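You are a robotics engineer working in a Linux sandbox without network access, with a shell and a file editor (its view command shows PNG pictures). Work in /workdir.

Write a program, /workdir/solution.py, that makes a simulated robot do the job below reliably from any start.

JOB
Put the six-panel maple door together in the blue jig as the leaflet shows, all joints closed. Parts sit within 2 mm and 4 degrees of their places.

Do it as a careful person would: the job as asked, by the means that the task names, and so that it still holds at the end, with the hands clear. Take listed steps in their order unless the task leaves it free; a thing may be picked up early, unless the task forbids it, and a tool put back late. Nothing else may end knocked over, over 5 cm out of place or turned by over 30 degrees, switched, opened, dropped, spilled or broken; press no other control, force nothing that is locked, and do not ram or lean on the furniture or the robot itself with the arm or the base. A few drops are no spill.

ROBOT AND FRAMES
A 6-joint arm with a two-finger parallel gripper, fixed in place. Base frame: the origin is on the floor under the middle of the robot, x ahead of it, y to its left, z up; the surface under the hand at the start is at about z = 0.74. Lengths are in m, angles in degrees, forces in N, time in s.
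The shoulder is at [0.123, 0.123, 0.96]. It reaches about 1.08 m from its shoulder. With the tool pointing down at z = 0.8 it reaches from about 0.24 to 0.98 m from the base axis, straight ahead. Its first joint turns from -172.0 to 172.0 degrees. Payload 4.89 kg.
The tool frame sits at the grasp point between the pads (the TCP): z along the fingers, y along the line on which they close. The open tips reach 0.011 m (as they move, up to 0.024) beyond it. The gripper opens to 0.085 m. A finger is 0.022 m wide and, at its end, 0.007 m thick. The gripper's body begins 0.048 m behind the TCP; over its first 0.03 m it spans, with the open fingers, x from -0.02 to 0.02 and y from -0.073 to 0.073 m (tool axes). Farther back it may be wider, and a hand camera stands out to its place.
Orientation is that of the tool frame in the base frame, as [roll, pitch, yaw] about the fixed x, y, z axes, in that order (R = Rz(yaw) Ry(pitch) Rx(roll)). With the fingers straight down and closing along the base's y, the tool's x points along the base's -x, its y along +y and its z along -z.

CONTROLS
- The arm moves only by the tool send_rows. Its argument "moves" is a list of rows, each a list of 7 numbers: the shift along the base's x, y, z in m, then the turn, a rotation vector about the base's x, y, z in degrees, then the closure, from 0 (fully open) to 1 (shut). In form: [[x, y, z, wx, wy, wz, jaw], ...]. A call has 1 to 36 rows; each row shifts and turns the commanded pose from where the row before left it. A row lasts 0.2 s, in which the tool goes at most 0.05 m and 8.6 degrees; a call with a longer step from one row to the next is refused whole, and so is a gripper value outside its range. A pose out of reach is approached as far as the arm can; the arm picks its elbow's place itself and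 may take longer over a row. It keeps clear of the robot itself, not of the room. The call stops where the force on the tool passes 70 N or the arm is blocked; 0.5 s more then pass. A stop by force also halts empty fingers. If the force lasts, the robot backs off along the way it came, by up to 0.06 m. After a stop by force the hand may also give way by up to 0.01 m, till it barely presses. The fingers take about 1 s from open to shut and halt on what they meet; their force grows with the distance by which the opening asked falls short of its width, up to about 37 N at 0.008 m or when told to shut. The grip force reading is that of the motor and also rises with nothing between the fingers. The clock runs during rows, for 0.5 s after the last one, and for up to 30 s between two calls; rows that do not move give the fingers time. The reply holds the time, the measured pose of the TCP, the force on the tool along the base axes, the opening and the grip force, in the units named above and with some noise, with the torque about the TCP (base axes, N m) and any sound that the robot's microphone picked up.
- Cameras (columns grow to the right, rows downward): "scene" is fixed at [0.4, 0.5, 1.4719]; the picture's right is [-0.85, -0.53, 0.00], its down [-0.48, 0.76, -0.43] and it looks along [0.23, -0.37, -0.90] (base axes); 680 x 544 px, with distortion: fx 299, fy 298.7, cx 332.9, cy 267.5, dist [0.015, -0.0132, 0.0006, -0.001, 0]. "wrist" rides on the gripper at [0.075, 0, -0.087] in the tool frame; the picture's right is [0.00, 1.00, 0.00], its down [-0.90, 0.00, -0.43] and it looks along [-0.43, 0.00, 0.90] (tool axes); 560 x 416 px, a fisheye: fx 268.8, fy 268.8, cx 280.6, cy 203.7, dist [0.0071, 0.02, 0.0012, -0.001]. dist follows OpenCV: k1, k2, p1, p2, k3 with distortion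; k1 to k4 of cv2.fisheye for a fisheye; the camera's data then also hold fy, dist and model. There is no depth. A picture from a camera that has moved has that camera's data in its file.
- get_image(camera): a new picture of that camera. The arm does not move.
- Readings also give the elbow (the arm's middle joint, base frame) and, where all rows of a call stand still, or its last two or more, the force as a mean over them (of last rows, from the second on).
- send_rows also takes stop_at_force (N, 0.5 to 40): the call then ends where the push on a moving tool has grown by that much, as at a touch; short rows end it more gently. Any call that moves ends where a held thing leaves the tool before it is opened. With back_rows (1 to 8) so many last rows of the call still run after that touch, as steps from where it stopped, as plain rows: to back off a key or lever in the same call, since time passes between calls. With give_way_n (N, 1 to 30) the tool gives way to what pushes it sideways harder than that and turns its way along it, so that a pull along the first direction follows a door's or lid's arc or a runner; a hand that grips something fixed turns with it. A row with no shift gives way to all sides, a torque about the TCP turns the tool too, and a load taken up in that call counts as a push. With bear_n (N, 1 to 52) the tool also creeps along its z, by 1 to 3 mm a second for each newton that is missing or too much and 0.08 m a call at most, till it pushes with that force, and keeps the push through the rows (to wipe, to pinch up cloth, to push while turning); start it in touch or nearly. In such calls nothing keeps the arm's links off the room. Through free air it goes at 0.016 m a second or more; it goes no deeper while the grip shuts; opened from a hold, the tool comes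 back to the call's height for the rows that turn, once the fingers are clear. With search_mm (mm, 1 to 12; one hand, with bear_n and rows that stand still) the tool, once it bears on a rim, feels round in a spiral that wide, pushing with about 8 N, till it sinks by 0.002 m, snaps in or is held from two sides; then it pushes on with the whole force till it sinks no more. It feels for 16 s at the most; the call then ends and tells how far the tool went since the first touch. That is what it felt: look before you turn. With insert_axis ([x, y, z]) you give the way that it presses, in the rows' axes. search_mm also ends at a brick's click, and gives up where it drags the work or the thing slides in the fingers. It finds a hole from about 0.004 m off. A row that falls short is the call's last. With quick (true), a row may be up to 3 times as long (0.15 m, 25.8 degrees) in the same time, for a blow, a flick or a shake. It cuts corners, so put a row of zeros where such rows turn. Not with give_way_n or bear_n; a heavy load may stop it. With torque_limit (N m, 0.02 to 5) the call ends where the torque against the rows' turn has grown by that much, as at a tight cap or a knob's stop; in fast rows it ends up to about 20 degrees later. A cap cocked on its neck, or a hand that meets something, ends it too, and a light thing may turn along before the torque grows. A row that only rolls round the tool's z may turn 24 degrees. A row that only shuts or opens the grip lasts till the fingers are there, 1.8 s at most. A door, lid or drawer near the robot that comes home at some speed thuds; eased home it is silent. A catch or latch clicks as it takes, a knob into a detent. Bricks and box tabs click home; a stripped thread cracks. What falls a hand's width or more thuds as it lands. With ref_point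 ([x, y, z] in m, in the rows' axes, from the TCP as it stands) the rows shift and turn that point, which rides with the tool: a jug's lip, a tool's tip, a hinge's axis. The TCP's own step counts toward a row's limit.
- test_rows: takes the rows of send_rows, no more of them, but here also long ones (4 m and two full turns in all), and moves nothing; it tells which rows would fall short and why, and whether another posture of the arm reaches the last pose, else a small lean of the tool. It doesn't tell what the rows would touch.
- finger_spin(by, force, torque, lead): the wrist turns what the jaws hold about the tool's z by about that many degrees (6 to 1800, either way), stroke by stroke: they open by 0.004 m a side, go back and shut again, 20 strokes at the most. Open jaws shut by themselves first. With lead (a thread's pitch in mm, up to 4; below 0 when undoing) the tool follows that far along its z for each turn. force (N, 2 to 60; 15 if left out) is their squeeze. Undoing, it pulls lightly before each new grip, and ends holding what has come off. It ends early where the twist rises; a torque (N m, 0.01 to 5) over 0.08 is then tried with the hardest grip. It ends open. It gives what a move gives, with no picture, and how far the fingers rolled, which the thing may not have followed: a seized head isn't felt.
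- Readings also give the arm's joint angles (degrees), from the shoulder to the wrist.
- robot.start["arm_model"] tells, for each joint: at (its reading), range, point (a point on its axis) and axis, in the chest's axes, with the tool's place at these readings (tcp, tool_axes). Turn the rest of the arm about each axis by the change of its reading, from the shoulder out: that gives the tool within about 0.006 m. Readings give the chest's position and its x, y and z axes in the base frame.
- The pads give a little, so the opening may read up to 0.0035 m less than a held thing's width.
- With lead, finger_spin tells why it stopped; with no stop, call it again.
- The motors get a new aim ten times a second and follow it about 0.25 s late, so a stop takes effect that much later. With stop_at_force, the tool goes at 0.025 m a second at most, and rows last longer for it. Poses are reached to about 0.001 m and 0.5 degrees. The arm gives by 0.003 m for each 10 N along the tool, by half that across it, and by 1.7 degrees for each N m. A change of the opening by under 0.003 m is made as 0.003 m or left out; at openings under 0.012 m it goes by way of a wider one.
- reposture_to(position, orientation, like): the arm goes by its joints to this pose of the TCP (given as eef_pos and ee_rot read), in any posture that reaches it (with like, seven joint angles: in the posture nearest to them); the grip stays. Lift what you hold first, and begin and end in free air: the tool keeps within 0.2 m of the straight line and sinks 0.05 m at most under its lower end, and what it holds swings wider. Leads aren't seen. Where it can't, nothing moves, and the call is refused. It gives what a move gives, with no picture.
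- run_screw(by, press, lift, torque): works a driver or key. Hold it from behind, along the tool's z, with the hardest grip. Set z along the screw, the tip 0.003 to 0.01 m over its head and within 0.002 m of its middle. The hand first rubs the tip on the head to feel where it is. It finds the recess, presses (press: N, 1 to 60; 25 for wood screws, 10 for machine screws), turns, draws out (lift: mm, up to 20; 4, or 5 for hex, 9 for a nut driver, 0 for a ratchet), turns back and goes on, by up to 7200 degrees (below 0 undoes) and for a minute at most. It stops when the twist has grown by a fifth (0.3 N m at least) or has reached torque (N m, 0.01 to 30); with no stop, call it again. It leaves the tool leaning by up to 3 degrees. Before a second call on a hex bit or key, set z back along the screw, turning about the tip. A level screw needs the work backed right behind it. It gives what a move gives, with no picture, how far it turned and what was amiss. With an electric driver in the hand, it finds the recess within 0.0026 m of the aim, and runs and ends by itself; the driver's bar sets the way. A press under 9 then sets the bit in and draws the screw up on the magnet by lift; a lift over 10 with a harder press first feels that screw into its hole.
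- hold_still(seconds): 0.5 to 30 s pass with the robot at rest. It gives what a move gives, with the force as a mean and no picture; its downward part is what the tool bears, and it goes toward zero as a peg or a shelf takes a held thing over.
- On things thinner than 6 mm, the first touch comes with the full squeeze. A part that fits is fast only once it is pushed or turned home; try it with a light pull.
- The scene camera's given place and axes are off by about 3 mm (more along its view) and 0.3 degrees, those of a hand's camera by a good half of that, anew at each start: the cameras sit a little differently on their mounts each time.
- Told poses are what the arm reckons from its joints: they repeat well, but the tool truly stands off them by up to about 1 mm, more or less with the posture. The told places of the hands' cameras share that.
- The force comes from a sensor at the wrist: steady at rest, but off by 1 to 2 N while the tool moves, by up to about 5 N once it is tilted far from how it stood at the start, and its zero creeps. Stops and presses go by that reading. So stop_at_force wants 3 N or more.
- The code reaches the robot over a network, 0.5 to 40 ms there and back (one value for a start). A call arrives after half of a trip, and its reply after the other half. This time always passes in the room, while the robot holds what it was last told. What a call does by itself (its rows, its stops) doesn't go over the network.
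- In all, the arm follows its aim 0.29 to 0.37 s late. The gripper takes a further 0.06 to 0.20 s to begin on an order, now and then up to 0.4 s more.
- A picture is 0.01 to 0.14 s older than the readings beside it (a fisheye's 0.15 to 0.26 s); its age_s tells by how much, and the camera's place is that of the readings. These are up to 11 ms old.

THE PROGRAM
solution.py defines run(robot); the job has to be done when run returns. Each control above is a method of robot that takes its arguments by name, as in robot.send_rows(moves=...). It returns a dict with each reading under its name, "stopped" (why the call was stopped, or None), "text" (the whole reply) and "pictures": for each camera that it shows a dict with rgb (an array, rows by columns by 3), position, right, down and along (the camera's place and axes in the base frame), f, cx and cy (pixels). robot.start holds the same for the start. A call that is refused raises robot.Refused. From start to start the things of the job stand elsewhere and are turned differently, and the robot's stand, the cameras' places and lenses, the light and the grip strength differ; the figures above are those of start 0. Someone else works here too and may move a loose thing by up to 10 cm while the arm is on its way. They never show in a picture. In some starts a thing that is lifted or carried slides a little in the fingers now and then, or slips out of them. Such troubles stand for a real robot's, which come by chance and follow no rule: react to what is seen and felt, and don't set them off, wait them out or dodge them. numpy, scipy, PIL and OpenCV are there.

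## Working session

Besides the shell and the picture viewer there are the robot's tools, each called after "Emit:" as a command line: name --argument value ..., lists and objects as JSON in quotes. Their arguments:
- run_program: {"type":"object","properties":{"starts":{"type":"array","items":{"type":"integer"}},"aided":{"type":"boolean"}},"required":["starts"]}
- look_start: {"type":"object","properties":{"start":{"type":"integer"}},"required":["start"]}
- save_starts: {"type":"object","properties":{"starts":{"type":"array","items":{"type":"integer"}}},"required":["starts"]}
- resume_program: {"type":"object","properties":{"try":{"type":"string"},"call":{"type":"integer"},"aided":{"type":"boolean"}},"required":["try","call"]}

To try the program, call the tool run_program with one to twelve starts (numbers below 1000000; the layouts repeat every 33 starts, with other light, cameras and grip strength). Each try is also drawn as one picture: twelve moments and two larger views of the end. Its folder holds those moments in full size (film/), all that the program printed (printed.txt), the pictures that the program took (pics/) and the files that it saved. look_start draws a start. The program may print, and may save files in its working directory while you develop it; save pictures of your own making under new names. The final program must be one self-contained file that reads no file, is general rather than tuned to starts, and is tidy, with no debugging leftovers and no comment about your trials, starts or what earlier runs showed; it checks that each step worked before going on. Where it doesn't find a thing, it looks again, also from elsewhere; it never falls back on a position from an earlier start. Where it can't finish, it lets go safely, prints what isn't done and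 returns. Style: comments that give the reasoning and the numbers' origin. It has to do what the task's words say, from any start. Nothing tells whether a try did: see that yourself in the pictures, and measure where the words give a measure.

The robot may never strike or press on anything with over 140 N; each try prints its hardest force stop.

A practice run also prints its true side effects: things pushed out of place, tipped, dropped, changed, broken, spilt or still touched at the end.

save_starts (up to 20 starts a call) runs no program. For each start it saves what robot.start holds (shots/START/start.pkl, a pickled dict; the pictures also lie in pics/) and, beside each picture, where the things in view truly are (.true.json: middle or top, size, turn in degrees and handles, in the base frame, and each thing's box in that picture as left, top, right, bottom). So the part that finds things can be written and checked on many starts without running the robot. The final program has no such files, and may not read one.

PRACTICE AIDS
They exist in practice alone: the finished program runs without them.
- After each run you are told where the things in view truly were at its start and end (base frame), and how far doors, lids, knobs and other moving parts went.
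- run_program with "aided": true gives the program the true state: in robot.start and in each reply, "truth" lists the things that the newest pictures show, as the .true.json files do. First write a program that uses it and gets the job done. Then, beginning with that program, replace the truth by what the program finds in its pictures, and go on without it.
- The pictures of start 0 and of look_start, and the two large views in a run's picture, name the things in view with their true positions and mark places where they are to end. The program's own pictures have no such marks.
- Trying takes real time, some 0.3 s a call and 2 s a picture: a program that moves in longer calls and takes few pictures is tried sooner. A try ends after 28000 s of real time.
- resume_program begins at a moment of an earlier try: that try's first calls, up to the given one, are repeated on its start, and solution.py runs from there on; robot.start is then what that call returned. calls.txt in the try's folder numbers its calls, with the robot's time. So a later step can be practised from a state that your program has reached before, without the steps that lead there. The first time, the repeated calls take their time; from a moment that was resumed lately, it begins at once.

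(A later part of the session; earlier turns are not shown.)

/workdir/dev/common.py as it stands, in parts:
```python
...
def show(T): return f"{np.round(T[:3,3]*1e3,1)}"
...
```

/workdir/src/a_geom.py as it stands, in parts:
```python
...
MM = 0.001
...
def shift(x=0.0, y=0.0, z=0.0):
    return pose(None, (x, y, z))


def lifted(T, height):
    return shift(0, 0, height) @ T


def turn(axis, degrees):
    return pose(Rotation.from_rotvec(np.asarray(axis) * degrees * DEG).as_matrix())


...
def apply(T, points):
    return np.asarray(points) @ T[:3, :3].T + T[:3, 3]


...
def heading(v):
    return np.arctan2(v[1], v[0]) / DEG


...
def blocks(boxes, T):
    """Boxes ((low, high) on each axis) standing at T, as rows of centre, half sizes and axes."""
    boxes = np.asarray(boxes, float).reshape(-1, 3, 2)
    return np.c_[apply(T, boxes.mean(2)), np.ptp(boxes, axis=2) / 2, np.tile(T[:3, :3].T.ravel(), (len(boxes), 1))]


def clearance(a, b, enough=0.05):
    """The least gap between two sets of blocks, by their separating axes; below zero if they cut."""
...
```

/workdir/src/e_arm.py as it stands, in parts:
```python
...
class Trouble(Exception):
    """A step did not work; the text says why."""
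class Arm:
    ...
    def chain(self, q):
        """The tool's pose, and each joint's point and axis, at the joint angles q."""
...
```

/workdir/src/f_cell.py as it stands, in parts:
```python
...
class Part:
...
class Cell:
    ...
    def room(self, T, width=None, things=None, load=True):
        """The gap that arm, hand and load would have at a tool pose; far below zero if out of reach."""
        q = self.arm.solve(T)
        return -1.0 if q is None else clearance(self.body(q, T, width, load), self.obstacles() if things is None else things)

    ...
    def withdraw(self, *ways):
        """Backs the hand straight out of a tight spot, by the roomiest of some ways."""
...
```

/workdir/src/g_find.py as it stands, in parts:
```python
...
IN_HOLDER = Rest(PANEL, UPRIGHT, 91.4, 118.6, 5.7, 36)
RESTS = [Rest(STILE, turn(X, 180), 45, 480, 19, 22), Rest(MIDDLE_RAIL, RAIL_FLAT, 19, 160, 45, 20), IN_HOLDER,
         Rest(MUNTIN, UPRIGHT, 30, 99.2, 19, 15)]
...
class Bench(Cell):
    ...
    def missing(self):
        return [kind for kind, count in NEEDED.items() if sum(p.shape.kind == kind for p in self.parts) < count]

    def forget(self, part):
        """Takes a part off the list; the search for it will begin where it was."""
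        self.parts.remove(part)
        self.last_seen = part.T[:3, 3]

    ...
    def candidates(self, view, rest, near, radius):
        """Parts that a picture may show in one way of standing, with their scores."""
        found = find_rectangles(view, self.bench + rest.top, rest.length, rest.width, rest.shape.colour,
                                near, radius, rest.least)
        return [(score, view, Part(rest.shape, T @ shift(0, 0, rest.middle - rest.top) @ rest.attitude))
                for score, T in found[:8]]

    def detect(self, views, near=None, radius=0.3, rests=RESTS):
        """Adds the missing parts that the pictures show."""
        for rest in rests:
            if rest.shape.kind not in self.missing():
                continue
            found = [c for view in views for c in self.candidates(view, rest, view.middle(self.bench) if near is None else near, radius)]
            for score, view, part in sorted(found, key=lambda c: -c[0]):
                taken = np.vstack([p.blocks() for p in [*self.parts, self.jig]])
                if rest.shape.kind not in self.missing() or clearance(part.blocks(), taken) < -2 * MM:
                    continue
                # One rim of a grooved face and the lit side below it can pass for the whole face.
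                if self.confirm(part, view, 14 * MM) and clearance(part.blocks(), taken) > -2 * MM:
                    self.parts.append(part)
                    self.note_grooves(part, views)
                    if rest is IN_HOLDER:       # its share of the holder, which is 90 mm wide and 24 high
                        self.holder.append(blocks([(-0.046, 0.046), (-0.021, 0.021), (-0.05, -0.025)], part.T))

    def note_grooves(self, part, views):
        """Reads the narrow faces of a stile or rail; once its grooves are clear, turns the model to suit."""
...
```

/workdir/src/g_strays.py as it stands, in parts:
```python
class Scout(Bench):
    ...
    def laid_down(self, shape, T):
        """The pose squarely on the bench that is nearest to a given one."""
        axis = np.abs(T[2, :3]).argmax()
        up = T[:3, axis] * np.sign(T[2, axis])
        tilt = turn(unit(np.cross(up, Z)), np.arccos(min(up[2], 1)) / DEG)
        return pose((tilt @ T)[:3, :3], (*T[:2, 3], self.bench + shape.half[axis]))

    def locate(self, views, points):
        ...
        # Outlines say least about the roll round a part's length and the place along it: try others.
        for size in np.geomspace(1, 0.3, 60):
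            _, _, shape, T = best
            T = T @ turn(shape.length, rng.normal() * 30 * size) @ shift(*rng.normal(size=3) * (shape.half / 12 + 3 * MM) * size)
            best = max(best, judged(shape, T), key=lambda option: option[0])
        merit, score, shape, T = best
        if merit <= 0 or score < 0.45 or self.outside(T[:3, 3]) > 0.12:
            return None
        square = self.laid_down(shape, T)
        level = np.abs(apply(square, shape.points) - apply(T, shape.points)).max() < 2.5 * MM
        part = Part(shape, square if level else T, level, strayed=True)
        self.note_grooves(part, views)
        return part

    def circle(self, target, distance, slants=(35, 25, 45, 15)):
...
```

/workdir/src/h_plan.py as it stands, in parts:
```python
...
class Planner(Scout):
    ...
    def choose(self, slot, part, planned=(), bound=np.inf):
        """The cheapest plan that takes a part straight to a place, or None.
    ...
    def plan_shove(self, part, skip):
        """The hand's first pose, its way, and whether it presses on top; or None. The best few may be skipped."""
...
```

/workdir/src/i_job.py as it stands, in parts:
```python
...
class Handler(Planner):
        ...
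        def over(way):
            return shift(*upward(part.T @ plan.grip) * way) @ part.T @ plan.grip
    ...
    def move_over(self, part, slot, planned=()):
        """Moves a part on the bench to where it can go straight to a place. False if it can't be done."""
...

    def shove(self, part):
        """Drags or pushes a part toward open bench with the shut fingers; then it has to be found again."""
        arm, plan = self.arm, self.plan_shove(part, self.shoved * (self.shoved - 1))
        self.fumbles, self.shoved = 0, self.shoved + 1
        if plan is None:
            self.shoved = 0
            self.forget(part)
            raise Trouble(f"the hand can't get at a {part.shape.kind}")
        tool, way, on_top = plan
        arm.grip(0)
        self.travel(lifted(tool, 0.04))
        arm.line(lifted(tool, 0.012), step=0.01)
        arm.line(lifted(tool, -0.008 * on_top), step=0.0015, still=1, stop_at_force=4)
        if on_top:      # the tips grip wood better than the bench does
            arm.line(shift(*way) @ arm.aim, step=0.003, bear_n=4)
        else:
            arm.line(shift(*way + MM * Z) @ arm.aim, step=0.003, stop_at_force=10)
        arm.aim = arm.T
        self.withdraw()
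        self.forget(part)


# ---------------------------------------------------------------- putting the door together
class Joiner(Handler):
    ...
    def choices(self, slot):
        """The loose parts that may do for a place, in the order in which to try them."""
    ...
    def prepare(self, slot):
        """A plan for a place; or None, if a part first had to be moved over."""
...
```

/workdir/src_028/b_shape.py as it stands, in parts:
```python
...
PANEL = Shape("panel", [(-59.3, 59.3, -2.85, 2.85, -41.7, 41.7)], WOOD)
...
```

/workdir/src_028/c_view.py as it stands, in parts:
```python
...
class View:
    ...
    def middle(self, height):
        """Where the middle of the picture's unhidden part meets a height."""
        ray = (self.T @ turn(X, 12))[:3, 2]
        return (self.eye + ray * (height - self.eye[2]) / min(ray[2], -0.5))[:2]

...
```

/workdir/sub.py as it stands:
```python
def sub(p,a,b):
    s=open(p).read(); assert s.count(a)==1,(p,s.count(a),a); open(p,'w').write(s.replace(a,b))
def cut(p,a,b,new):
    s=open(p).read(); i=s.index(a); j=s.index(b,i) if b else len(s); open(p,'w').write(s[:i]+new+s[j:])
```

```bash
cd /workdir && sed -n 260,480p src/i_job.py
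```

```text
        """The least height over its place at which the held part can be let go, for the hand's sake."""
        tool, things = goal @ inv(self.hold), self.obstacles()[1:]
        for height in np.arange(*slot.release, 0.002):
            if self.strain([lifted(tool, height)], loosened(self.arm.width, tool), things) < np.inf:
                return height
        raise Trouble(f"the hand has no room to set the {slot.name}")

    def insert(self, plan):
        """Puts the held part in its place and lets go."""
        arm, slot, part = self.arm, plan.slot, self.held
        slot.attitude = plan.attitude
        entry, foot = slot.catches[0], shift(0, 0, -part.shape.half[2])
        # A part that the camera sees edge on shows best beside the door, against the blue plate.
        aside = shift(0, 0.022 + part.shape.half[1] if part.shape.kind in ("panel", "muntin") else 0, 0)

        def tool_at(place, height):
            return lifted(place @ plan.attitude, entry + height) @ inv(self.hold)
        self.travel(tool_at(self.target(slot) @ aside, ABOVE))
        for dx, dy in ((0, 0), (0, 0), (0, 1.5), (0, -1.5), (2.5, 0), (-2.5, 0)):
            self.carry(arm.steps(arm.aim, tool_at(self.target(slot) @ aside, 0.018), 0.01))
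            home = self.target(slot, self.check_hold())
            floor = self.deepest(slot, home @ plan.attitude)
            doubt = 4.5 * MM + min(apart(self.first_hold, self.hold)[0] / 2, 5 * MM)      # more, if it has slid
            self.carry(arm.steps(arm.aim, tool_at(home, 0.014), 0.01))
            self.aim_with(home @ shift(dx * MM, dy * MM) @ foot, self.hold @ inv(plan.attitude) @ foot, entry + doubt + 2.5 * MM)
            # Once it is past its last catch, a part can't but go home.
            if self.lower(slot, home, floor, doubt) < max(floor + 3 * MM, slot.catches[-1] - 2.5 * MM):
                break
            self.carry(arm.steps(arm.aim, lifted(arm.aim, (home - arm.aim @ self.hold)[2, 3] + entry + 0.018), 0.008))
        else:
            raise Trouble(f"the {slot.name} doesn't go in")
        part.T, part.fitted, slot.part = home @ plan.attitude, True, part
        self.let_go()

    def regrip(self, plan):
        """Changes the hold on the lower stile from its width to its faces. Returns the new plan.

        It is laid on the jig's cheeks with its groove toward the robot. The hand slants down with
        one finger under its front edge, and the pads tip it up about its back edge as they shut.
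        """
        part, slot, (_, thick, wide) = self.held, plan.slot, STILE.half
        edge = self.jig.T @ shift(0, -wide, 0.038)
        lying = shift(0, wide, thick) @ ABOUT @ turn(X, 90) @ plan.attitude
        self.set_down(edge @ lying)
        opening, things, options = 2 * (thick + 2 * wide * np.sin(30 * DEG) + 3 * MM), self.obstacles(part)[1:], []
        for _, G in grasps(STILE)[:2]:
            square = inv(plan.attitude) @ G
            tool = edge @ turn(X, 30) @ lying @ square
            cost = self.strain([tool, tool @ shift(0, 0, -HOVER)], opening, things) + self.way_home(slot, G, things)
            options.append(Plan(cost, part, opening, inv(edge @ lying) @ tool, square, slot, plan.attitude))
        plan = min(options, key=lambda option: option.cost)
        if part not in self.parts or plan.cost == np.inf:
            raise Trouble("the lower stile can't be stood up")
        self.pick(plan)
        self.check_hold()       # it slides back by about 13 mm as it tips up
        return plan

    def adopt(self, slot):
        """Takes a part that has slipped from the fingers into its place for fitted."""
        home = self.jig.T @ slot.at
        for part in self.loose(slot.shape.kind) if slot.attitude is not None else []:
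            T = inv(home) @ part.T
            if np.abs(T[:2, 3]).max() < 3 * MM and abs(T[2, 3]) < slot.catches[0] - 5 * MM and np.abs(np.diag(T)).min() > 0.995:
                part.shape, part.T = slot.shape, lifted(home, T[2, 3]) @ slot.attitude
                part.known, part.fitted, slot.part = True, True, part
                return

    def proud(self, slot):
        """How far a fitted part stands above its place at its two ends; None if it isn't seen there."""
        part, front = slot.part, heading(self.jig.T[:3, 1])
        home = self.jig.T @ slot.at
        for distances in ((0.24, 0.2, 0.28), (0.3, 0.34)):
            view = self.look_at(apply(home, (0, 0, part.shape.half[2] / 2)),
                                [(distance, slant, front + swerve) for swerve in (0, 25, -25)
                                 for distance in distances for slant in (50, 40, 60, 30)])
            if view is None:
                continue
            others, prior = self.others(part), spread(1, 0.4, 3, 0.2, 1, 0.2)
            fit = Fit([view], part.shape, part.T, prior, others, reach=4.0)
            if fit.support < 0.5:
                ranges = {2: span(0.012, 1.5 * MM), 4: span(0.009, 1.5 * MM) / part.shape.half[0]}
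                fit = Fit([view], part.shape, best_shift(view, part.shape, part.T, ranges, others), prior, others)
            if fit.support >= 0.5:
                ends = np.outer([-1, 1], X) * part.shape.half
                return apply(inv(home) @ fit.T @ inv(slot.attitude), ends)[:, 2]
        return None

    def press(self, slot, ends):
        """Pushes a fitted part's higher end down with the shut fingers. Returns the height that they felt."""
        arm, half = self.arm, slot.shape.half
        arm.grip(0)
        things = self.obstacles(slot.part)[1:]
        x = half[0] * (2 * ends.argmax() - 1) * (0.9 if slot.shape is STILE else 0.3)
        for tilt, yaw in itertools.product((0, 15, 30, 40), (90, 0, 180, -90)):
            touch = self.jig.T @ slot.at @ shift(x, 0, half[2]) @ turn(Z, yaw) @ fingers_at(0, 0, 0, tilt)
            if self.strain([lifted(touch, up) for up in (-0.002, 0.02, 0.04)], 0, things) < 4:
                self.travel(lifted(touch, 0.04))
                arm.line(lifted(touch, ends.max() + 0.006), step=0.01)
                arm.line(lifted(touch, -0.009), step=0.0015, still=1, stop_at_force=15)
                height = (arm.T - touch)[2, 3]
                arm.line(lifted(arm.aim, 0.04), step=0.015, still=1)
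                return height
        return np.inf

    def inspect(self, slot):
        """Looks whether a part is home, and presses on an end that is not. If that fails, it counts as loose."""
        felt = np.full(2, np.inf)
        for _ in range(4):
            ends = self.proud(slot)
            if ends is None:
                break
            ends[felt < 0.5 * MM] = 0       # touch is surer than sight
            if ends.max() < 1.5 * MM:
                return
            felt[ends.argmax()] = self.press(slot, ends)
        self.forget(slot.part)
        slot.part = None
        raise Trouble(f"the {slot.name} is not in its place")

    def choices(self, slot):
        """The loose parts that may do for a place, in the order in which to try them."""
        kind = slot.shape.kind
        if not all(p.known for p in self.loose(kind)):
            self.identify(kind)
        parts = [p for p in self.loose(kind) if p.shape is slot.shape or not p.known]
        if slot.shape is STILE:     # one is laid out groove up, the other groove down
            return sorted(parts, key=lambda p: -p.known * p.T[2, 2] * slot.attitudes[0][2, 2])[:1]
        # Strays come first, then the farthest: the fuller the jig, the less the arm can reach past it.
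        return sorted(parts, key=lambda p: (not p.known, not p.strayed, -np.linalg.norm(p.T[:3, 3] - self.arm.points[0])))

    def prepare(self, slot):
        """A plan for a place; or None, if a part first had to be moved over."""
        parts = self.choices(slot)
        # One that lies askew may be on the jig or on another part: it is dealt with at once.
        askew = [p for p in self.parts if not p.fitted and not p.level]
        order = [max(askew, key=lambda p: p.T[2, 3])] if askew else parts
        if not order:
            raise Trouble(f"no {slot.shape.name} is to be seen")
        for part in order if self.fumbles < 3 else []:
            plan = self.choose(slot, part) if part in parts and part.known else None
            if plan:
                return plan
            places = [place for step in self.steps for place in step if not place.part and place.shape.kind == part.shape.kind]
            if (part.strayed or part.shape is not PANEL) and self.move_over(part, slot if part in parts else places[-1]):
                return None
        self.shove(order[0])
        return None

    def fetch_muntins(self):
        """Brings over the muntins that the standing rails would put out of reach."""
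        slot, rails = self.steps[3][1], [blocks(MIDDLE_RAIL.hull, self.jig.T @ rail.at) for rail in self.steps[1]]
        self.search()
        for part in self.loose("muntin"):
            if not self.choose(slot, part, rails, bound=4.5):
                self.move_over(part, slot, rails)

    def put_in(self, slot):
        for _ in range(8):
            if not slot.part:
                self.search()
                self.adopt(slot)
            plan = None if slot.part else self.prepare(slot)
            if plan:
                self.pick(plan)
                self.insert(self.regrip(plan) if self.needs_regrip(slot, plan.attitude @ plan.square) else plan)
            if slot.part:
                return self.inspect(slot)
        raise Trouble(f"no {slot.shape.name} can be taken")

    def keep_at(self, task, *args):
        """Does a task, starting it afresh with empty fingers after a mishap, until the same one has come six times."""
        mishaps = []
        while True:
            try:
                if self.held:
                    self.put_back()
                return task(*args)
            except Trouble as trouble:
                mishaps.append(str(trouble)[:24])
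                if mishaps.count(mishaps[-1]) == 6:
                    raise
                print(f"{trouble}; trying again")

    def build(self):
        self.keep_at(self.survey)
        for step in self.steps:
            if step is self.steps[1]:
                self.keep_at(self.fetch_muntins)
            for slot in step:
                self.keep_at(self.put_in, slot)

    def stand_down(self):
        """Leaves the hand empty and clear of everything."""
        arm = self.arm
        with contextlib.suppress(Trouble):
            if self.held:
                self.put_back()
        with contextlib.suppress(Trouble):
            if self.held:       # it couldn't be put back: it is lowered onto whatever is under it
                arm.least_width = 0.0
                arm.line(lifted(arm.aim, self.bench - arm.aim[2, 3]), step=0.003, stop_at_force=5)
                self.let_go()
            self.withdraw()


def run(robot):
    joiner = Joiner(robot)
    try:
        joiner.build()
        print("The door is together, and each part was seen to be home.")
    except Trouble as trouble:
        print(f"Given up: {trouble}. Not done:", ", ".join(slot.name for step in joiner.steps for slot in step if not slot.part))
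    joiner.stand_down()
```

```bash
cd /workdir && cat ev.sh ev2.sh log.sh res.sh t_ck.py t_sh.py; cat dev/e8.py dev/drop.py dev/e5.py; ./ev.sh 028_start106 | tail -40
```

```text
#!/bin/bash
# usage: ev.sh RUN [FROM [TO]] : the main events of a run
sed -n "/${2:-SLIPS}/,/${3:-DONE}/p" runs/$1/trace.txt | grep -E "^==|^[a-zA-Z]|^  \[|DROP|^  [A-Z]|left the tool|^  File" | grep -vE "CHECKPOINT|>proud|>deepest|>plan_shove|TEXT" | sed -E 's/ +/ /g; s/\. / /g; s/\.\]/]/g; s/\[ /[/g; s/; trying again//' | cut -c1-200
#!/bin/bash
./ev.sh "$@" | grep -vE "<proud \[ ?-?[01]\.?[0-9]? +-?[01]\.?[0-9]? ?\]|<deepest|cost [0-3]\.. open (37|63|2.|1.) |has slipped" | sed -E 's/^== ([0-9]+).*/=\1/' | tr '\n' '@' | sed -E 's/@=/ =/g' | tr '@' '\n'
#!/bin/bash
# usage: log.sh RUN FROM [TO]
sed -n "/$2/,/${3:-DONE}/p" /workdir/runs/$1/trace.txt | sed 's/<put_in//; s/<keep_at//; s/<go_on//; s/rest_fit<confirm<//; s/stopped in row.*as was asked.*/STOP/; s/ sig .*//' | grep -v "sup 0.00 n 0" | grep -v "] TRUTH" | cut -c1-190
#!/bin/bash
# usage: res.sh RUN CHECKPOINT : builds a solution that goes on from that checkpoint, prints the call number
cat > /workdir/dev/r.py <<EOT
def run(robot):
    c=revive(robot,'/workdir/runs/$1/$2.pkl'); guarded(lambda: go_on(c))
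EOT
cd /workdir; python3 build.py e5 r; grep "CHECKPOINT $2 " runs/$1/trace.txt
from t_drop import *
from t_stray import wire,S
def ck(run,name): return revive(Nobody(),f'runs/{run}/{name}.pkl')
def door(c,T): return f"{np.round(apply(inv(c.jig.T),T[:3,3])*1e3)} up {np.round(T[2,:3],2)}"
def corners(b): return b[:3]+np.array(list(itertools.product((-1,1),repeat=3)))*b[3:6]@b[6:].reshape(3,3)
def wblocks(im,v,bs,col):
    for b in bs:
        cs=corners(b); sg=np.array(list(itertools.product((-1,1),repeat=3)))
        for i,j in itertools.combinations(range(8),2):
            if (sg[i]!=sg[j]).sum()==1:
                uv=v.project(np.linspace(cs[i],cs[j],12)); cv2.polylines(im,[np.round(uv*16).astype(np.int32)],False,col,1,cv2.LINE_AA,4)
def lviews(run,n):
    vs,spots,tr=pickle.load(open(f'runs/{run}/v{n:03d}.pkl','rb')); out=[]
    for d,rgb in vs:
        v=object.__new__(View); v.__dict__.update(d); v.rgb=rgb.astype(np.float32); v.smooth=cv2.GaussianBlur(v.rgb,(0,0),0.6); out.append(v)
    return out,spots,tr
def bgr(v): return np.clip(v.rgb[:,:,::-1]*1.15,0,255).astype(np.uint8).copy()
from t_ck import *
def case(run,n,at,rot):
    c=ck(run,f'l{n}'); part=Part(PANEL,c.jig.T@shift(*np.array(at)*MM)@rot,False); c.parts.append(part); part.strayed=True
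    return c,part
cases=[case('025_start78',297,(-81,21,71),turn(Y,-90)),case('025_start80',567,(-28,21,54),turn(X,10))]
if __name__=='__main__':
  for c,part in cases:
    D=inv(c.jig.T); things=c.obstacles(part)[1:]
    print('gap',clearance(part.blocks(),things),[ (s.name) for st in c.steps for s in st if s.part][-1])
    sh=c.shoves(part); print(len(sh))
    for point,way,top in sh[:8]: print(np.round(apply(D,point)*1e3),np.round(D[:3,:3]@way*1e3),top)
    print([(np.round(apply(D,point)*1e3),np.round(D[:3,:3]@way*1e3)) for point,way,top in sh if abs((D[:3,:3]@way)[1])<0.003])
    t0=time.time(); s=c.plan_shove(part,0)
    print('SHOVE',s if s is None else (np.round(apply(D,s[0][:3,3])*1e3),np.round(D[:3,:3]@s[0][:3,2],2),np.round(D[:3,:3]@s[1]*1e3),s[2]),f'{time.time()-t0:.0f}s')
# emulated slips at chosen steps; a time over 100 means: that long after the last approach begins
_pick8=Handler.pick; PLAN=[None]; LATE=[None]
def pick8(self,plan):
    if PLAN[0] is None:
        rng=np.random.default_rng(int(abs(self.jig.T[:2,3].sum())*1e6))
        PLAN[0]={int(i):round(rng.uniform(0.6,8.0) if rng.random()>late else 100+rng.uniform(0,2.5),1) for i,late in CHOOSE(rng)}; print('  SLIPS',PLAN[0])
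    t=PLAN[0].pop(STEP[0],None); ARM[0]=t if t and t<100 else None; LATE[0]=t-100 if t and t>=100 else None
    _pick8(self,plan)
Handler.pick=pick8
CHOOSE=lambda rng:[(0,0.1),(rng.choice([1,2,3,4,5,6,7,11,12,13]),0.5),(rng.choice([8,9,10,14,14]),0.5)]
_deep8=Joiner.deepest
def deep8(self,*a):
    if LATE[0] is not None: FUSE[0],LATE[0]=LATE[0],None
    return _deep8(self,*a)
Joiner.deepest=deep8
_lower8=Joiner.lower
def lower8(self,*a):
    FUSE[0]=None; return _lower8(self,*a)
Joiner.lower=lower8
_lg8=Handler.let_go
def lg8(self):
    FUSE[0]=None; _lg8(self)
Handler.let_go=lg8
class Dropped(Exception): pass
FUSE=[None]; RNG=[None]; RAISE=[False]
_cget=Counter.__getattr__
def cget(s,k):
    g=_cget(s,k)
    if k!='send_rows': return g
    def h(moves,**o):
        if CELL[0].held is None: FUSE[0]=None
        if FUSE[0] is None or moves[0][6]<1:
            return g(moves=moves,**o)
        n=int(FUSE[0]/0.2)
        if n>=len(moves):
            FUSE[0]=max(0,FUSE[0]-0.2*len(moves)-0.6); return g(moves=moves,**o)
        FUSE[0]=None; jaw=max(0,1-(CELL[0].arm.width+0.006)/OPEN)
        rows=[list(m) for m in moves[:n+2]]
        for m in rows[n:]: m[6]=jaw
        g(moves=rows)
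        r=dict(g(moves=[[0,0,0,0,0,0,1]])); r['stopped']='the held thing left the tool'
        print(f'   [{NCALL[0]}] DROP',CELL[0].held.shape.name,'at',r['eef_pos'])
        if RAISE[0]: CELL[0].arm.read(r); CELL[0].arm.aim=CELL[0].arm.T; raise Dropped()
        return r
    return h
Counter.__getattr__=cget
_carry=Handler.carry; ARM=[None]
def carry(self,poses,**o):
    if ARM[0] is not None and 'pick' in who(2): FUSE[0],ARM[0]=ARM[0],None
    _carry(self,poses,**o)
Handler.carry=carry
logged(Joiner,'regrip',lambda c,p:'')
logged(Scout,'search_door',lambda c:np.round(apply(inv(c.jig.T),c.last_seen)*1e3))
def go_on(c):
    for i,slot in enumerate(s for step in c.steps for s in step):
        if slot.part: continue
        checkpoint(c,f'c{i}'); print('==',i,slot.name); STEP[0]=i
        if i==1: c.keep_at(c.fetch_muntins)
        c.keep_at(c.put_in,slot)
    c.stand_down()
    print('DONE')
STEP=[0]
def guarded(f):
    try: f()
    except Exception as e:
        import traceback; traceback.print_exc(file=_LOG); print('FAILED',repr(e),'at call',NCALL[0])
        if isinstance(e,Trouble): CELL[0].stand_down()
def run(robot):
    def f():
        c=begin(robot); c.survey(); print('   missing',c.missing(),'mount',diff(np.eye(4),c.mount),show(c.jig.T))
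        go_on(c)
    guarded(f)
 [143] >shove panel [-304 141 26] up [0.41 0.91 -0 ]
 [143] <plan_shove None 0s
 [143] >forget panel [-304 141 26] up [0.41 0.91 -0 ]
the hand can't get at a panel
 [143] >search_door [-304 141 26]
 [154] LOCATE ['stile', 'panel'] 5 views at [-302 147 52] -> panel [-304 141 26] up [-0.41 -0.91 0 ] err [1.3 0.7 -0.2] tilt 90 33s
 [164] LOCATE ['stile'] 5 views at [-93 139 43] -> stile [-14 141 23] up [0 0 1] level err [1.1 0.5 1.2] tilt 0 46s
 [164] >move_over panel [-303 141 26] up [-0.41 -0.91 0 ]
 [164] <move_over False 0s
 [164] >shove panel [-303 141 26] up [-0.41 -0.91 0 ]
 [164] <plan_shove None 0s
 [164] >forget panel [-303 141 26] up [-0.41 -0.91 0 ]
the hand can't get at a panel
 [164] >search_door [-303 141 26]
 [176] LOCATE ['stile', 'panel'] 5 views at [-302 147 52] -> panel [-304 141 26] up [0.41 0.91 -0 ] err [1.3 0.6 -0.2] tilt 90 34s
 [186] LOCATE ['stile'] 5 views at [-95 139 43] -> stile [-14 141 23] up [0 0 1] level err [1 0.4 1.2] tilt 0 39s
 [186] >move_over panel [-304 141 26] up [0.41 0.91 -0 ]
 [186] <move_over False 0s
 [186] >shove panel [-304 141 26] up [0.41 0.91 -0 ]
 [186] <plan_shove None 0s
 [186] >forget panel [-304 141 26] up [0.41 0.91 -0 ]
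the hand can't get at a panel
 [186] >search_door [-304 141 26]
 [199] LOCATE ['stile', 'panel'] 5 views at [-302 147 52] -> panel [-304 141 26] up [0.41 -0.91 0 ] err [1.2 0.8 -0.2] tilt 90 34s
 [210] LOCATE ['stile'] 5 views at [-90 140 43] -> stile [-14 142 23] up [0 0 1] level err [0.9 0.4 1.2] tilt 0 38s
 [210] >move_over panel [-303 141 26] up [0.41 -0.91 0 ]
 [210] <move_over False 0s
 [210] >shove panel [-303 141 26] up [0.41 -0.91 0 ]
 [210] <plan_shove None 0s
 [210] >forget panel [-303 141 26] up [0.41 -0.91 0 ]
Traceback (most recent call last):
 File "solution.py", line 2257, in guarded
 File "solution.py", line 2264, in f
 File "solution.py", line 2252, in go_on
 File "solution.py", line 2027, in keep_at
 File "solution.py", line 2012, in put_in
 File "solution.py", line 1996, in prepare
 File "solution.py", line 2230, in wrap
 File "solution.py", line 1767, in shove
FAILED Trouble("the hand can't get at a panel") at call 210
```

```bash
cd /workdir && cat dev/common.py dev/trace.py; cat start0/pics/000_scene.true.json 2>/dev/null | head -50; ls start0/pics
```

```text
import pickle, json, time, os, sys
np.set_printoptions(precision=2, suppress=True, linewidth=170)
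def show(T): return f"{np.round(T[:3,3]*1e3,1)}"
def diff(A,B):
    v=numbers(inv(A)@B); return f"{np.round(v[:3]*1e3,2)}{np.round(v[3:]/DEG,2)}"
def draw(view,name,items,scale=2):
    im=cv2.resize(view.rgb.astype(np.uint8)[:,:,::-1],None,fx=scale,fy=scale,interpolation=cv2.INTER_CUBIC)
    for shape,T,others,sides in items:
        o=Outline(view,shape,T,others,sides)
        for p in o.uv: cv2.circle(im,tuple(int(round(x)) for x in (p+0.5)*scale-0.5),1,(0,255,0),-1)
    cv2.imwrite(name,im)
def save(cell,name):
    r=cell.arm.robot; cell.arm.robot=None
    d=dict(cell.__dict__); d['arm']=dict(cell.arm.__dict__); d['arm'].pop('reply')
    ps=[cell.jig]+cell.parts
    d['held']=ps.index(cell.held) if cell.held else None
    d['parts']=[{**p.__dict__,'shape':p.shape.name} for p in ps]; d.pop('jig')
    d={k:v for k,v in d.items() if k not in ('views',)}
    pickle.dump(d,open(name+'.pkl','wb')); cell.arm.robot=r
    print('SAVED',name,'clock',cell.arm.reply['clock'])
def restore(robot,path,cls=None):
    d=pickle.load(open(path,'rb')); c=object.__new__(cls or Cell); c.__dict__.update(d)
    c.arm=object.__new__(Arm); c.arm.__dict__.update(d['arm']); c.arm.robot=robot
    S={s.name:s for s in globals().values() if isinstance(s,Shape)}
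    ps=[]
    for x in d['parts']:
        p=Part(S[x['shape']],x['T']); p.__dict__.update({**x,'shape':p.shape}); ps.append(p)
    c.jig,c.parts=ps[0],ps[1:]; c.held=None if d['held'] is None else ps[d['held']]
    if 'eef_pos' in robot.start: c.arm.read(robot.start)
    return c
def seed(cell,n,jig):
    S={'maple stile':STILE,'end rail':END_RAIL,'middle rail':MIDDLE_RAIL,'door panel':PANEL,'maple muntin':MUNTIN}
    for t in json.load(open(f'/workdir/shots/{n}/pics/000_scene.true.json'))['things']:
        if t['name'] in S: cell.parts.append(Part(S[t['name']],shift(*t['centre'])@turn(Z,t['yaw'])@turn(X,t['tilt'])))
    cell.jig=Part(JIG,shift(*jig,0.74)@turn(Z,90))
def state(a,tag,ref=None):
    print(tag,diff(ref,a.T) if ref is not None else show(a.T),'F',a.force,'Tq',a.torque,'w',round(a.width*1e3,1),a.stopped or '', 't',a.reply['clock'])
import builtins
_LOG=open('trace.txt','w',buffering=1)
def print(*a,**k):
    builtins.print(*a,file=_LOG,**k)
    if a and isinstance(a[0],str) and not a[0].startswith((' ','==','CHECKPOINT')): builtins.print(*a,**k)
_send=Arm.send; _look=Cell.look; _fit=Fit.__init__; _conf=Bench.confirm
CELL=[None]; LAST=[None]; NCALL=[0]; VERB=[1]
def who(k=2):
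    import inspect as I
    names=[f.function for f in I.stack()[k:k+5]]
    return '<'.join(n for n in names if n not in ('line','send','run','<module>','grip','wrap','look_at','<genexpr>'))[:30]
class Counter:
    def __init__(s,r): s.r=r; s.start=r.start; s.Refused=r.Refused
    def __getattr__(s,k):
        f=getattr(s.r,k)
        def g(**kw):
            NCALL[0]+=1; r=f(**kw); LAST[0]=r
            if k=='get_image' and 'truth' in r: print(f'   [{NCALL[0]}] TRUTH',json.dumps([[t['name'],t['centre'],t['yaw'],t['tilt']] for t in r['truth']]))
            if k=='reposture_to': print(f'   [{NCALL[0]}] REPOSTURE',np.round(kw['like'],1),r['joint angles'],r['clock'],r['stopped'])
            if k!='get_image' and r.get('stopped') and 'as was asked' not in r['stopped']: print(f'   [{NCALL[0]}] TEXT',r['text'][:700].replace('\n',' | '))
            return r
        return g
def send(self,poses,still=0,**o):
    goal=poses[-1] if poses else self.aim
    ok=_send(self,poses,still,**o); c=CELL[0]; w=who()
    if VERB[0] and (not w.startswith(('travel','settle','follow')) or not ok or VERB[0]>1):
        D=c.jig.T if c and c.jig else np.eye(4); s=''
        R=D[:3,:3].T
        if c and c.held is not None and c.jig: s=f' part {diff(D,self.T@c.hold)}' if abs((self.T@c.hold)[2,2])>2 else f' part {np.round(apply(inv(D),(self.T@c.hold)[:3,3])*1e3,1)}'
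        print(f'   [{NCALL[0]}] {w} err {np.round(R@(self.T[:3,3]-goal[:3,3])*1e3,1)}{s} F {np.round(R@self.force,1)} Tq {np.round(R@self.torque,2)} w {self.width*1e3:.1f} {self.stopped or ""}',self.reply.get('sound') or '')
    return ok
Arm.send=send
def fit(self,views,shape,T,prior,others=(),sides=False,reach=3.0,within=9.0,frame=None):
    _fit(self,views,shape,T,prior,others,sides,reach,within,frame); w=who()
    if VERB[0] and not any(k in w for k in ('detect','review','judged')):
        print(f'   [{NCALL[0]}] fit {w} {shape.name} {diff(T,self.T)} sup {self.support:.2f} n {self.count} sc {self.score:.2f}')
        if w.startswith('proud'): draw(views[0],f'z{NCALL[0]:03d}_{w.split("<")[0]}.png',[(shape,self.T,others,sides)])
Fit.__init__=fit
def checkpoint(c,name):
    r=c.arm.robot; c.arm.robot=None; rep=c.arm.reply; c.arm.reply=None
    class P(pickle.Pickler):
        def persistent_id(s,o):
            if isinstance(o,Shape): return ('shape',o.name)
            if isinstance(o,type) and o.__name__ in ('Part','Slot','Arm','Plan','Joiner'): return ('class',o.__name__)
    def enc(o,memo):
        if isinstance(o,Shape): return ('@shape',o.name)
        if isinstance(o,(Part,Slot,Arm,Plan,Cell)):
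            if id(o) in memo: return ('@ref',id(o))
            memo.add(id(o)); return ('@obj',id(o),type(o).__name__,{k:enc(v,memo) for k,v in o.__dict__.items()})
        if isinstance(o,list): return [enc(v,memo) for v in o]
        return o
    pickle.dump((NCALL[0],enc(c,set())),open(name+'.pkl','wb')); c.arm.robot=r; c.arm.reply=rep
    print('CHECKPOINT',name,'call',NCALL[0],'clock',rep['clock'])
def revive(robot,path):
    n,d=pickle.load(open(path,'rb')); NCALL[0]=n; memo={}
    S={s.name:s for s in globals().values() if isinstance(s,Shape)}
    def dec(o):
        if isinstance(o,tuple) and o and isinstance(o[0],str):
            if o[0]=='@shape': return S[o[1]]
            if o[0]=='@ref': return memo[o[1]]
            if o[0]=='@obj':
                x=memo[o[1]]=object.__new__(globals()[o[2]]); x.__dict__.update({k:dec(v) for k,v in o[3].items()}); return x
        if isinstance(o,list): return [dec(v) for v in o]
        return o
    c=dec(d)
    for a,b in zip(sum(c.steps,[]),sum(leaflet(),[])): a.__dict__.update({k:v for k,v in b.__dict__.items() if k not in ('part','attitude')}); a.__dict__.setdefault('attitude',None)
    c.__dict__.setdefault('unsure',[])
    c.arm.robot=Counter(robot); CELL[0]=c
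    if 'eef_pos' in robot.start: c.arm.read(robot.start)
    return c
def begin(robot):
    c=Joiner(Counter(robot)); CELL[0]=c; return c

def look(self):
    v=_look(self); r=LAST[0]
    if 'truth' in r:
        for p in self.parts:
            ts=[t for t in r['truth'] if t['name'].split()[-1]==p.shape.kind]
            if p is self.held and ts:
                t=min(ts,key=lambda t:np.linalg.norm(np.array(t['centre'])-p.T[:3,3]))
                print(f'   [{NCALL[0]}] held truth-mine (door)',np.round(self.jig.T[:3,:3].T@(np.array(t['centre'])-p.T[:3,3])*1e3,1),t['yaw'],t['tilt'])
        for t in r['truth']:
            ps=[p for p in self.parts if p.shape.kind==t['name'].split()[-1]]
            if ps and not self.missing():
                d=min((np.array(t['centre'])-p.T[:3,3] for p in ps),key=np.linalg.norm)
                if np.linalg.norm(d)>0.004: print(f'   [{NCALL[0]}] OFF',t['name'],t['centre'],t['yaw'],t['tilt'],np.round(d*1e3))
    return v
Cell.look=look

_ch=Handler.check_hold
def check_hold(self):
    old=self.hold; v=_ch(self); p=self.held; r=LAST[0]
    ts=[t for t in r.get('truth',[]) if t['name'].split()[-1]==p.shape.kind]
    t=min(ts,key=lambda t:np.linalg.norm(np.array(t['centre'])-p.T[:3,3])) if ts else None
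    pickle.dump(dict(rgb=v.rgb.astype(np.uint8),view={k:x for k,x in v.__dict__.items() if k not in ('rgb','smooth')},hold=old,shape=p.shape.name,others=[(s.name,T) for s,T in self.others(p)],truth=t,jig=self.jig.T),open(f'h{NCALL[0]:03d}.pkl','wb'))
    print(f'   [{NCALL[0]}] HOLD {p.shape.name} change',diff(old,self.hold),'after',np.round(self.jig.T[:3,:3].T@(np.array(t['centre'])-p.T[:3,3])*1e3,1) if t else '')
    draw(v,f'z{NCALL[0]:03d}_hold.png',[(p.shape,p.T,self.others(p),True)])
    return v
Handler.check_hold=check_hold

_loc=Scout.locate
def wire(im,v,shape,T,col):
    for box in shape.hull:
        cs=np.array(list(itertools.product(*box)))
        for i,j in itertools.combinations(range(8),2):
            if (cs[i]!=cs[j]).sum()==1:
                uv=v.project(apply(T,np.linspace(cs[i],cs[j],8))); cv2.polylines(im,[np.round(uv*16).astype(np.int32)],False,col,1,cv2.LINE_AA,4)
def door(c,T): return f"{np.round(apply(inv(c.jig.T),T[:3,3])*1e3)} up {np.round(T[2,:3],2)}"
def locate(self,views,spots):
    checkpoint(self,f'l{NCALL[0]:03d}')
    pickle.dump(([({k:x for k,x in v.__dict__.items() if k not in ('rgb','smooth')},v.rgb.astype(np.uint8)) for v in views],spots[:3000],LAST[0].get('truth')),open(f'v{NCALL[0]:03d}.pkl','wb'))
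    t0=time.process_time(); p=_loc(self,views,spots); s=''
    ims=[np.clip(v.rgb[:,:,::-1]*1.15,0,255).astype(np.uint8).copy() for v in views]
    if p:
        ts=[t for t in LAST[0].get('truth',[]) if t['name'].split()[-1]==p.shape.kind]
        if ts: t=min(ts,key=lambda t:np.linalg.norm(np.array(t['centre'])-p.T[:3,3])); s=f"err {np.round((p.T[:3,3]-t['centre'])*1e3,1)} tilt {t['tilt']}"
        for im,v in zip(ims,views): wire(im,v,p.shape,p.T,(0,255,0))
    while len(ims)<6: ims.append(0*ims[0])
    cv2.imwrite(f'z{NCALL[0]:03d}_locate.png',np.vstack([np.hstack(ims[:3]),np.hstack(ims[3:6])]))
    print(f'  [{NCALL[0]}] LOCATE',self.missing(),len(views),'views at',np.round(apply(inv(self.jig.T),spots.mean(0))*1e3),'->',p and f"{p.shape.kind} {door(self,p.T)} {'level' if p.level else ''} {s}",f'{time.process_time()-t0:.0f}s')
    return p
Scout.locate=locate
def logged(cls,name,text,after=None):
    f=getattr(cls,name)
    def wrap(self,*a,**k):
        t0=time.process_time(); print(f'  [{NCALL[0]}] >{name}',text(self,*a,**k)); r=f(self,*a,**k)
        if after: print(f'  [{NCALL[0]}] <{name}',after(self,r),f'{time.process_time()-t0:.0f}s')
        return r
    setattr(cls,name,wrap)
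logged(Handler,'pick',lambda c,p:f"{p.part.shape.name} {door(c,p.part.T)} cost {p.cost:.1f} open {p.opening*1e3:.0f} tool z {np.round((inv(c.jig.T)@p.part.T@p.grip)[:3,2],2)} y {np.round((inv(c.jig.T)@p.part.T@p.grip)[:3,1],2)}")
logged(Handler,'set_down',lambda c,T:door(c,T))
logged(Handler,'move_over',lambda c,p,*a:f"{p.shape.name} {door(c,p.T)}",lambda c,r:r)
logged(Handler,'shove',lambda c,p:f"{p.shape.name} {door(c,p.T)}")
logged(Planner,'plan_shove',lambda c,p,s:s,lambda c,r:r and (door(c,r[0]),np.round(c.jig.T[:3,:3].T@r[1]*1e3),r[2]))
logged(Cell,'forget',lambda c,p:p.shape.name) if hasattr(Cell,'forget') else logged(Bench,'forget',lambda c,p:f'{p.shape.name} {door(c,p.T)}')
logged(Joiner,'proud',lambda c,s:s.name,lambda c,r:r if r is None else np.round(r*1e3,1))
logged(Joiner,'press',lambda c,s,e:s.name,lambda c,r:round(r*1e3,1))
logged(Joiner,'deepest',lambda c,s,g:'',lambda c,r:round(r*1e3,1))
000_scene.json
000_scene.png
000_wrist.json
000_wrist.png
```

```bash
cd /workdir && ./ev.sh 028_start106 | head -24; ls runs/028_start106 | grep locate
```

```text
 SLIPS {0: 8.0, 4: 102.4, 10: 3.3}
 [35] >pick panel [-417 151 50] up [-0 0 1] cost 0.0 open 24 tool z [-0 -0 -1] y [-0.03 1 -0 ]
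 [43] >set_down [-300 175 34] up [0 -0.64 0.77]
 [45] DROP panel at [0.4561, -0.0923, 0.9101]
the part has slipped out of the fingers
 [46] >forget panel [-279 262 139] up [-0 -0.64 0.77]
 [47] >search_door [-279 262 139]
 [58] LOCATE ['stile', 'panel'] 5 views at [-295 192 48] -> panel [-294 169 27] up [0.41 0.91 0.01] err [0.3 0.4 0.2] tilt 90 30s
 [68] LOCATE ['stile'] 5 views at [-69 142 39] -> stile [-15 142 23] up [0 0 1] level err [0.8 0.8 1.2] tilt 0 48s
 [68] >move_over panel [-294 168 27] up [0.41 0.91 0 ]
 [68] <move_over False 0s
 [68] >shove panel [-294 168 27] up [0.41 0.91 0 ]
 [68] <plan_shove ('[-297 169 56] up [0.34 0 -0.94]', array([-13., -48., -0]), True) 0s
 [74] >forget panel [-294 168 27] up [0.41 0.91 0 ]
 [74] >search_door [-294 168 27]
 [87] LOCATE ['stile', 'panel'] 5 views at [-301 149 51] -> panel [-304 141 26] up [0.41 0.91 0.01] err [1.1 0.8 -0.2] tilt 90 34s
 [97] LOCATE ['stile'] 5 views at [-85 141 42] -> stile [-14 141 23] up [-0 -0 1] level err [1 0.5 1.2] tilt 0 44s
 [97] >move_over panel [-303 141 26] up [0.41 0.91 0 ]
 [97] <move_over False 0s
 [97] >shove panel [-303 141 26] up [0.41 0.91 0 ]
 [97] <plan_shove None 0s
 [97] >forget panel [-303 141 26] up [0.41 0.91 0 ]
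the hand can't get at a panel
 [97] >search_door [-303 141 26]
z035_locate.png
z058_locate.png
z068_locate.png
z087_locate.png
z097_locate.png
z109_locate.png
z119_locate.png
z131_locate.png
z143_locate.png
z154_locate.png
z164_locate.png
z176_locate.png
z186_locate.png
z199_locate.png
z210_locate.png
```

View /workdir/runs/028_start106/z154_locate.png

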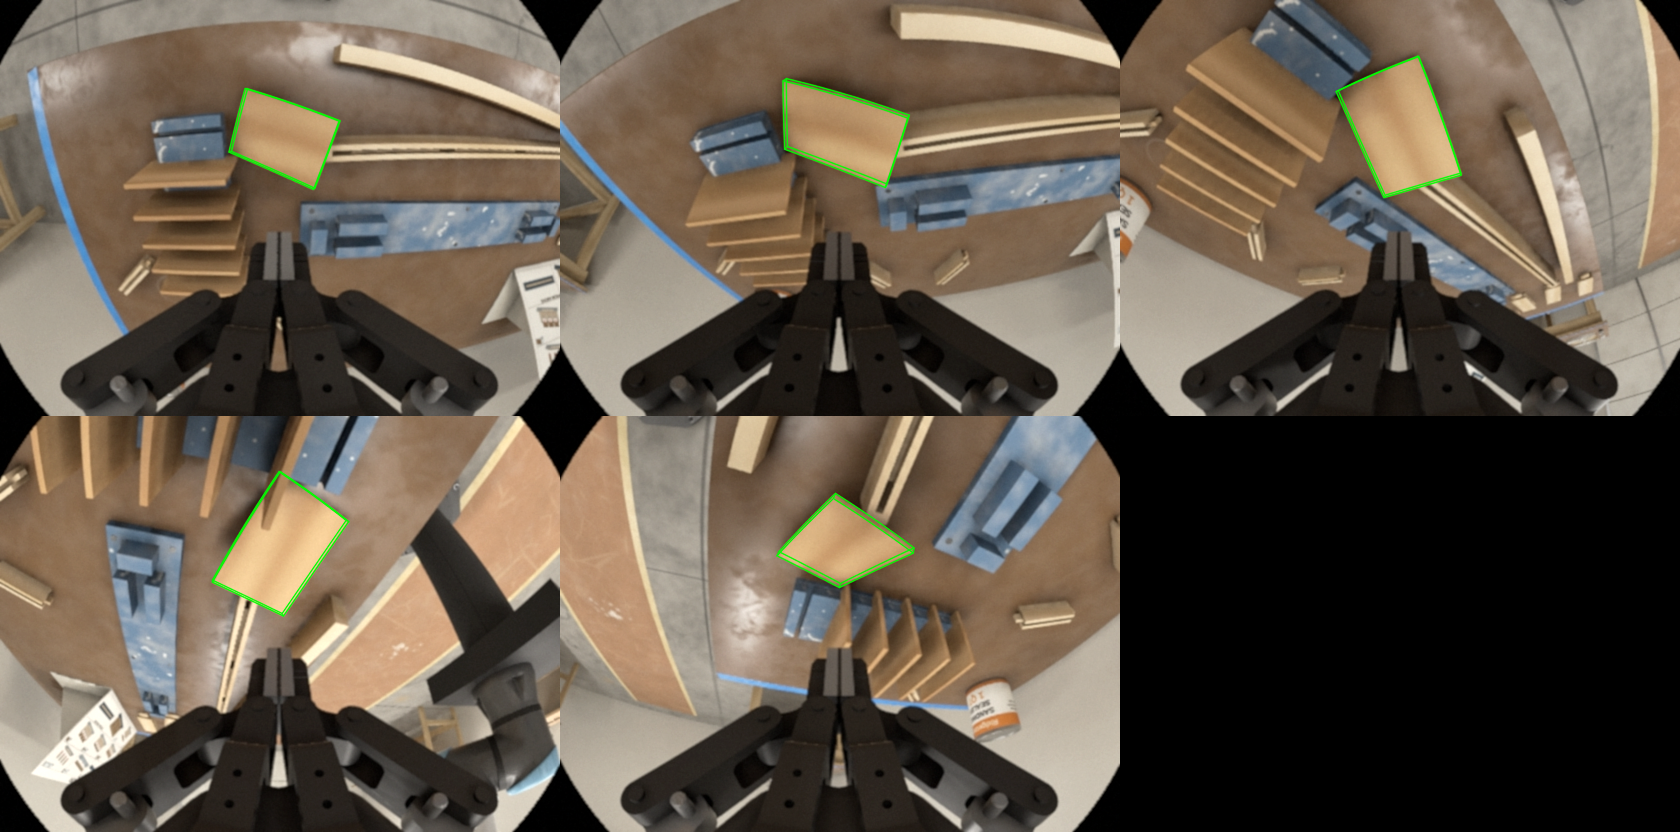

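```bash
cd /workdir && cat sub.py && cat > /tmp/e.py <<'EOF'
from sub import *
sub('src/g_find.py','''    def detect(self, views, near=None, radius=0.3, rests=RESTS):
        """Adds the missing parts that the pictures show."""
        for rest in rests:
            if rest.shape.kind not in self.missing():
                continue
            found = [c for view in views for c in self.candidates(view, rest, view.middle(self.bench) if near is None else near, radius)]
            for score, view, part in sorted(found, key=lambda c: -c[0]):
''','''    def note_holder(self, panel):
        """Marks a panel's share of the holder, which is 90 mm wide and 24 high."""
        upright = shift(*panel.T[:3, 3]) @ turn(Z, heading(panel.T[:3, 0]))
        self.holder.append(blocks([(-0.046, 0.046), (-0.021, 0.021), (-0.05, -0.025)], upright))

    def detect(self, views):
        """Adds the missing parts that the pictures show."""
        for rest in RESTS:
            if rest.shape.kind not in self.missing():
                continue
            found = [c for view in views for c in self.candidates(view, rest, view.middle(self.bench), 0.3)]
            for _, view, part in sorted(found, key=lambda c: -c[0]):
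''')
sub('src/g_find.py','''                    if rest is IN_HOLDER:       # its share of the holder, which is 90 mm wide and 24 high
                        self.holder.append(blocks([(-0.046, 0.046), (-0.021, 0.021), (-0.05, -0.025)], part.T))
''','''                    if rest is IN_HOLDER:
                        self.note_holder(part)
''')
sub('src/g_strays.py','''        square = self.laid_down(shape, T)
        level = np.abs(apply(square, shape.points) - apply(T, shape.points)).max() < 2.5 * MM
        part = Part(shape, square if level else T, level, strayed=True)
        self.note_grooves(part, views)
        return part
''','''        part = self.as_resting(shape, T)
        self.note_grooves(part, views)
        return part

    def as_resting(self, shape, T):
        """The part for a measured pose, set square if it stands on the bench or in the holder."""
        def same(square):
            return np.abs(apply(square, shape.points) - apply(T, shape.points)).max() < 2.5 * MM
        square = self.laid_down(shape, T)
        slotted = lifted(square, IN_HOLDER.middle - PANEL.half[2])
        if shape is PANEL and abs(T[2, 2]) > 0.9 and same(slotted) and any(
                clearance(blocks(shape.hull, T), share) < 0.03 for share in self.holder):
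            part = Part(shape, slotted)
            self.note_holder(part)
            return part
        return Part(shape, square if same(square) else T, same(square), strayed=True)
''')
cut('src/i_job.py','    def shove(self, part):','        tool, way, on_top = plan','''    def shove(self, part):
        """Drags or pushes a part toward open bench with the shut fingers; then it has to be found again.

        False if it can't be done.
        """
        arm, plan = self.arm, self.plan_shove(part, self.shoved * (self.shoved - 1))
        self.fumbles, self.shoved = 0, self.shoved + 1 if plan else 0
        if plan is None:
            return False
''')
sub('src/i_job.py','''        arm.aim = arm.T
        self.withdraw()
        self.forget(part)
''','''        arm.aim = arm.T
        self.withdraw()
        self.forget(part)
        return True
''')
cut('src/i_job.py','    def prepare(self, slot):','    def fetch_muntins','''    def prepare(self, slot):
        """A plan for a place; or None, if a part first had to be moved over."""
        parts, loose = self.choices(slot), [p for p in self.parts if not p.fitted]
        way_in = blocks(slot.shape.hull + np.outer(Z, (0, 0.3)), self.jig.T @ slot.at)
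        # A part that lies askew may be on the jig or on another part, so those come first, from the
        # top down. If the hand can't get at the part that is needed, its neighbours make room.
        askew = sorted((p for p in loose if not p.level), key=lambda p: -p.T[2, 3])
        near = [p for p in loose if parts and p not in parts + askew and clearance(p.blocks(), parts[0].blocks()) < 0.04]
        for group in filter(None, [*([p] for p in askew), parts, *([p] for p in near)]):
            for part in group if self.fumbles < 3 else []:
                plan = self.choose(slot, part) if part in parts and part.known else None
                if plan:
                    return plan
                places = [s for s in itertools.chain(*self.steps) if not s.part and s.shape.kind == part.shape.kind]
                # Panels in the holder make room for one another as they are used.
                if (part.strayed or part.shape is not PANEL or part in near) and self.move_over(
                        part, slot if part in parts else places[-1]):
                    return None
            if self.shove(group[0]):
                return None
            if clearance(group[0].blocks(), way_in) < 0:
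                parts = group
                break
        if not parts:
            raise Trouble(f"no {slot.shape.name} is to be seen")
        self.forget(parts[0])
        raise Trouble(f"the hand can't get at a {parts[0].shape.kind}")

''')
EOF
PYTHONPATH=. python3 /tmp/e.py && python3 build.py e5 drop e8 && sed -n 1,40p t_drop.py; sed -n 1,30p lib.py
```

```text
def sub(p,a,b):
    s=open(p).read(); assert s.count(a)==1,(p,s.count(a),a); open(p,'w').write(s.replace(a,b))
def cut(p,a,b,new):
    s=open(p).read(); i=s.index(a); j=s.index(b,i) if b else len(s); open(p,'w').write(s[:i]+new+s[j:])
2361 lines
from lib import *
exec(open('dev/common.py').read().split('import builtins')[0])
_src=open('dev/trace.py').read(); exec(_src[_src.index('def revive'):_src.index('def begin')]); NCALL=[0]; CELL=[None]
Counter=lambda r:r
class Nobody: start={}
def mask_hand(v,width):
    hand = np.zeros(v.valid.shape, np.uint8)
    for points in hand_outline(width):
        cv2.fillConvexPoly(hand, cv2.convexHull(v.project(apply(v.tool, points)).astype(np.int32)), 1)
    v.valid[cv2.dilate(hand, np.ones((9, 9))) > 0] = 0
def drops(pat='runs/024_*/e?.pkl'):
    for f in sorted(glob.glob(pat)):
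        run=f.split('/')[1]; k=f[-5]; e=pickle.load(open(f,'rb'))
        c=revive(Nobody(),f'runs/{run}/d{k}.pkl'); vs=[]
        for n in e['views']:
            try: v=getview(run,n,c.mount)
            except ValueError: continue
            mask_hand(v,0.0); vs.append(v)
        yield run[9:]+'_'+k,c,e,vs
if __name__=='__main__':
    for name,c,e,vs in drops():
        for i,v in enumerate(vs): cv2.imwrite(f'view/d_{name}_{i}.png',v.rgb.astype(np.uint8)[:,:,::-1])
        print(name,e['shape'],len(vs),end='; ')
import glob,sys,json,os,time,pickle
exec(''.join(open(p).read() for p in sorted(glob.glob('/workdir/src/[a-y]_*.py'))))
from tools import load
np.set_printoptions(precision=3,suppress=True,linewidth=160)
class Fake:
    def __init__(s,n=0): s.start=pickle.load(open(f'/workdir/shots/{n}/start.pkl','rb'))
import re
def picfile(run,n):
    calls=[int(l.split()[0]) for l in open(f'runs/{run}/calls.txt') if 'get_image' in l and l[0].isdigit()]
    files=sorted(glob.glob(f'runs/{run}/pics/*.png'),key=lambda f:int(os.path.basename(f).split('_')[0]))
    return files[calls.index(n)-len(calls)]
def getview(run,n,mount=None):
    v=View(load(picfile(run,n)))
    if mount is not None: v.T=v.told@mount
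    v.tool=v.told@inv(CAMERA); return v
def truth(run,n):
    for l in open(f'runs/{run}/trace.txt'):
        if f'[{n}] TRUTH' in l: return json.loads(l.split('TRUTH')[1])
def mount(run):
    l=[l for l in open(f'runs/{run}/trace.txt') if 'mount' in l][0]
    v=[float(x) for x in re.findall(r'-?\d+\.\d*',l.split('mount')[1])][:6]
    return motion(np.r_[np.array(v[:3])*MM,np.array(v[3:])*DEG])
```

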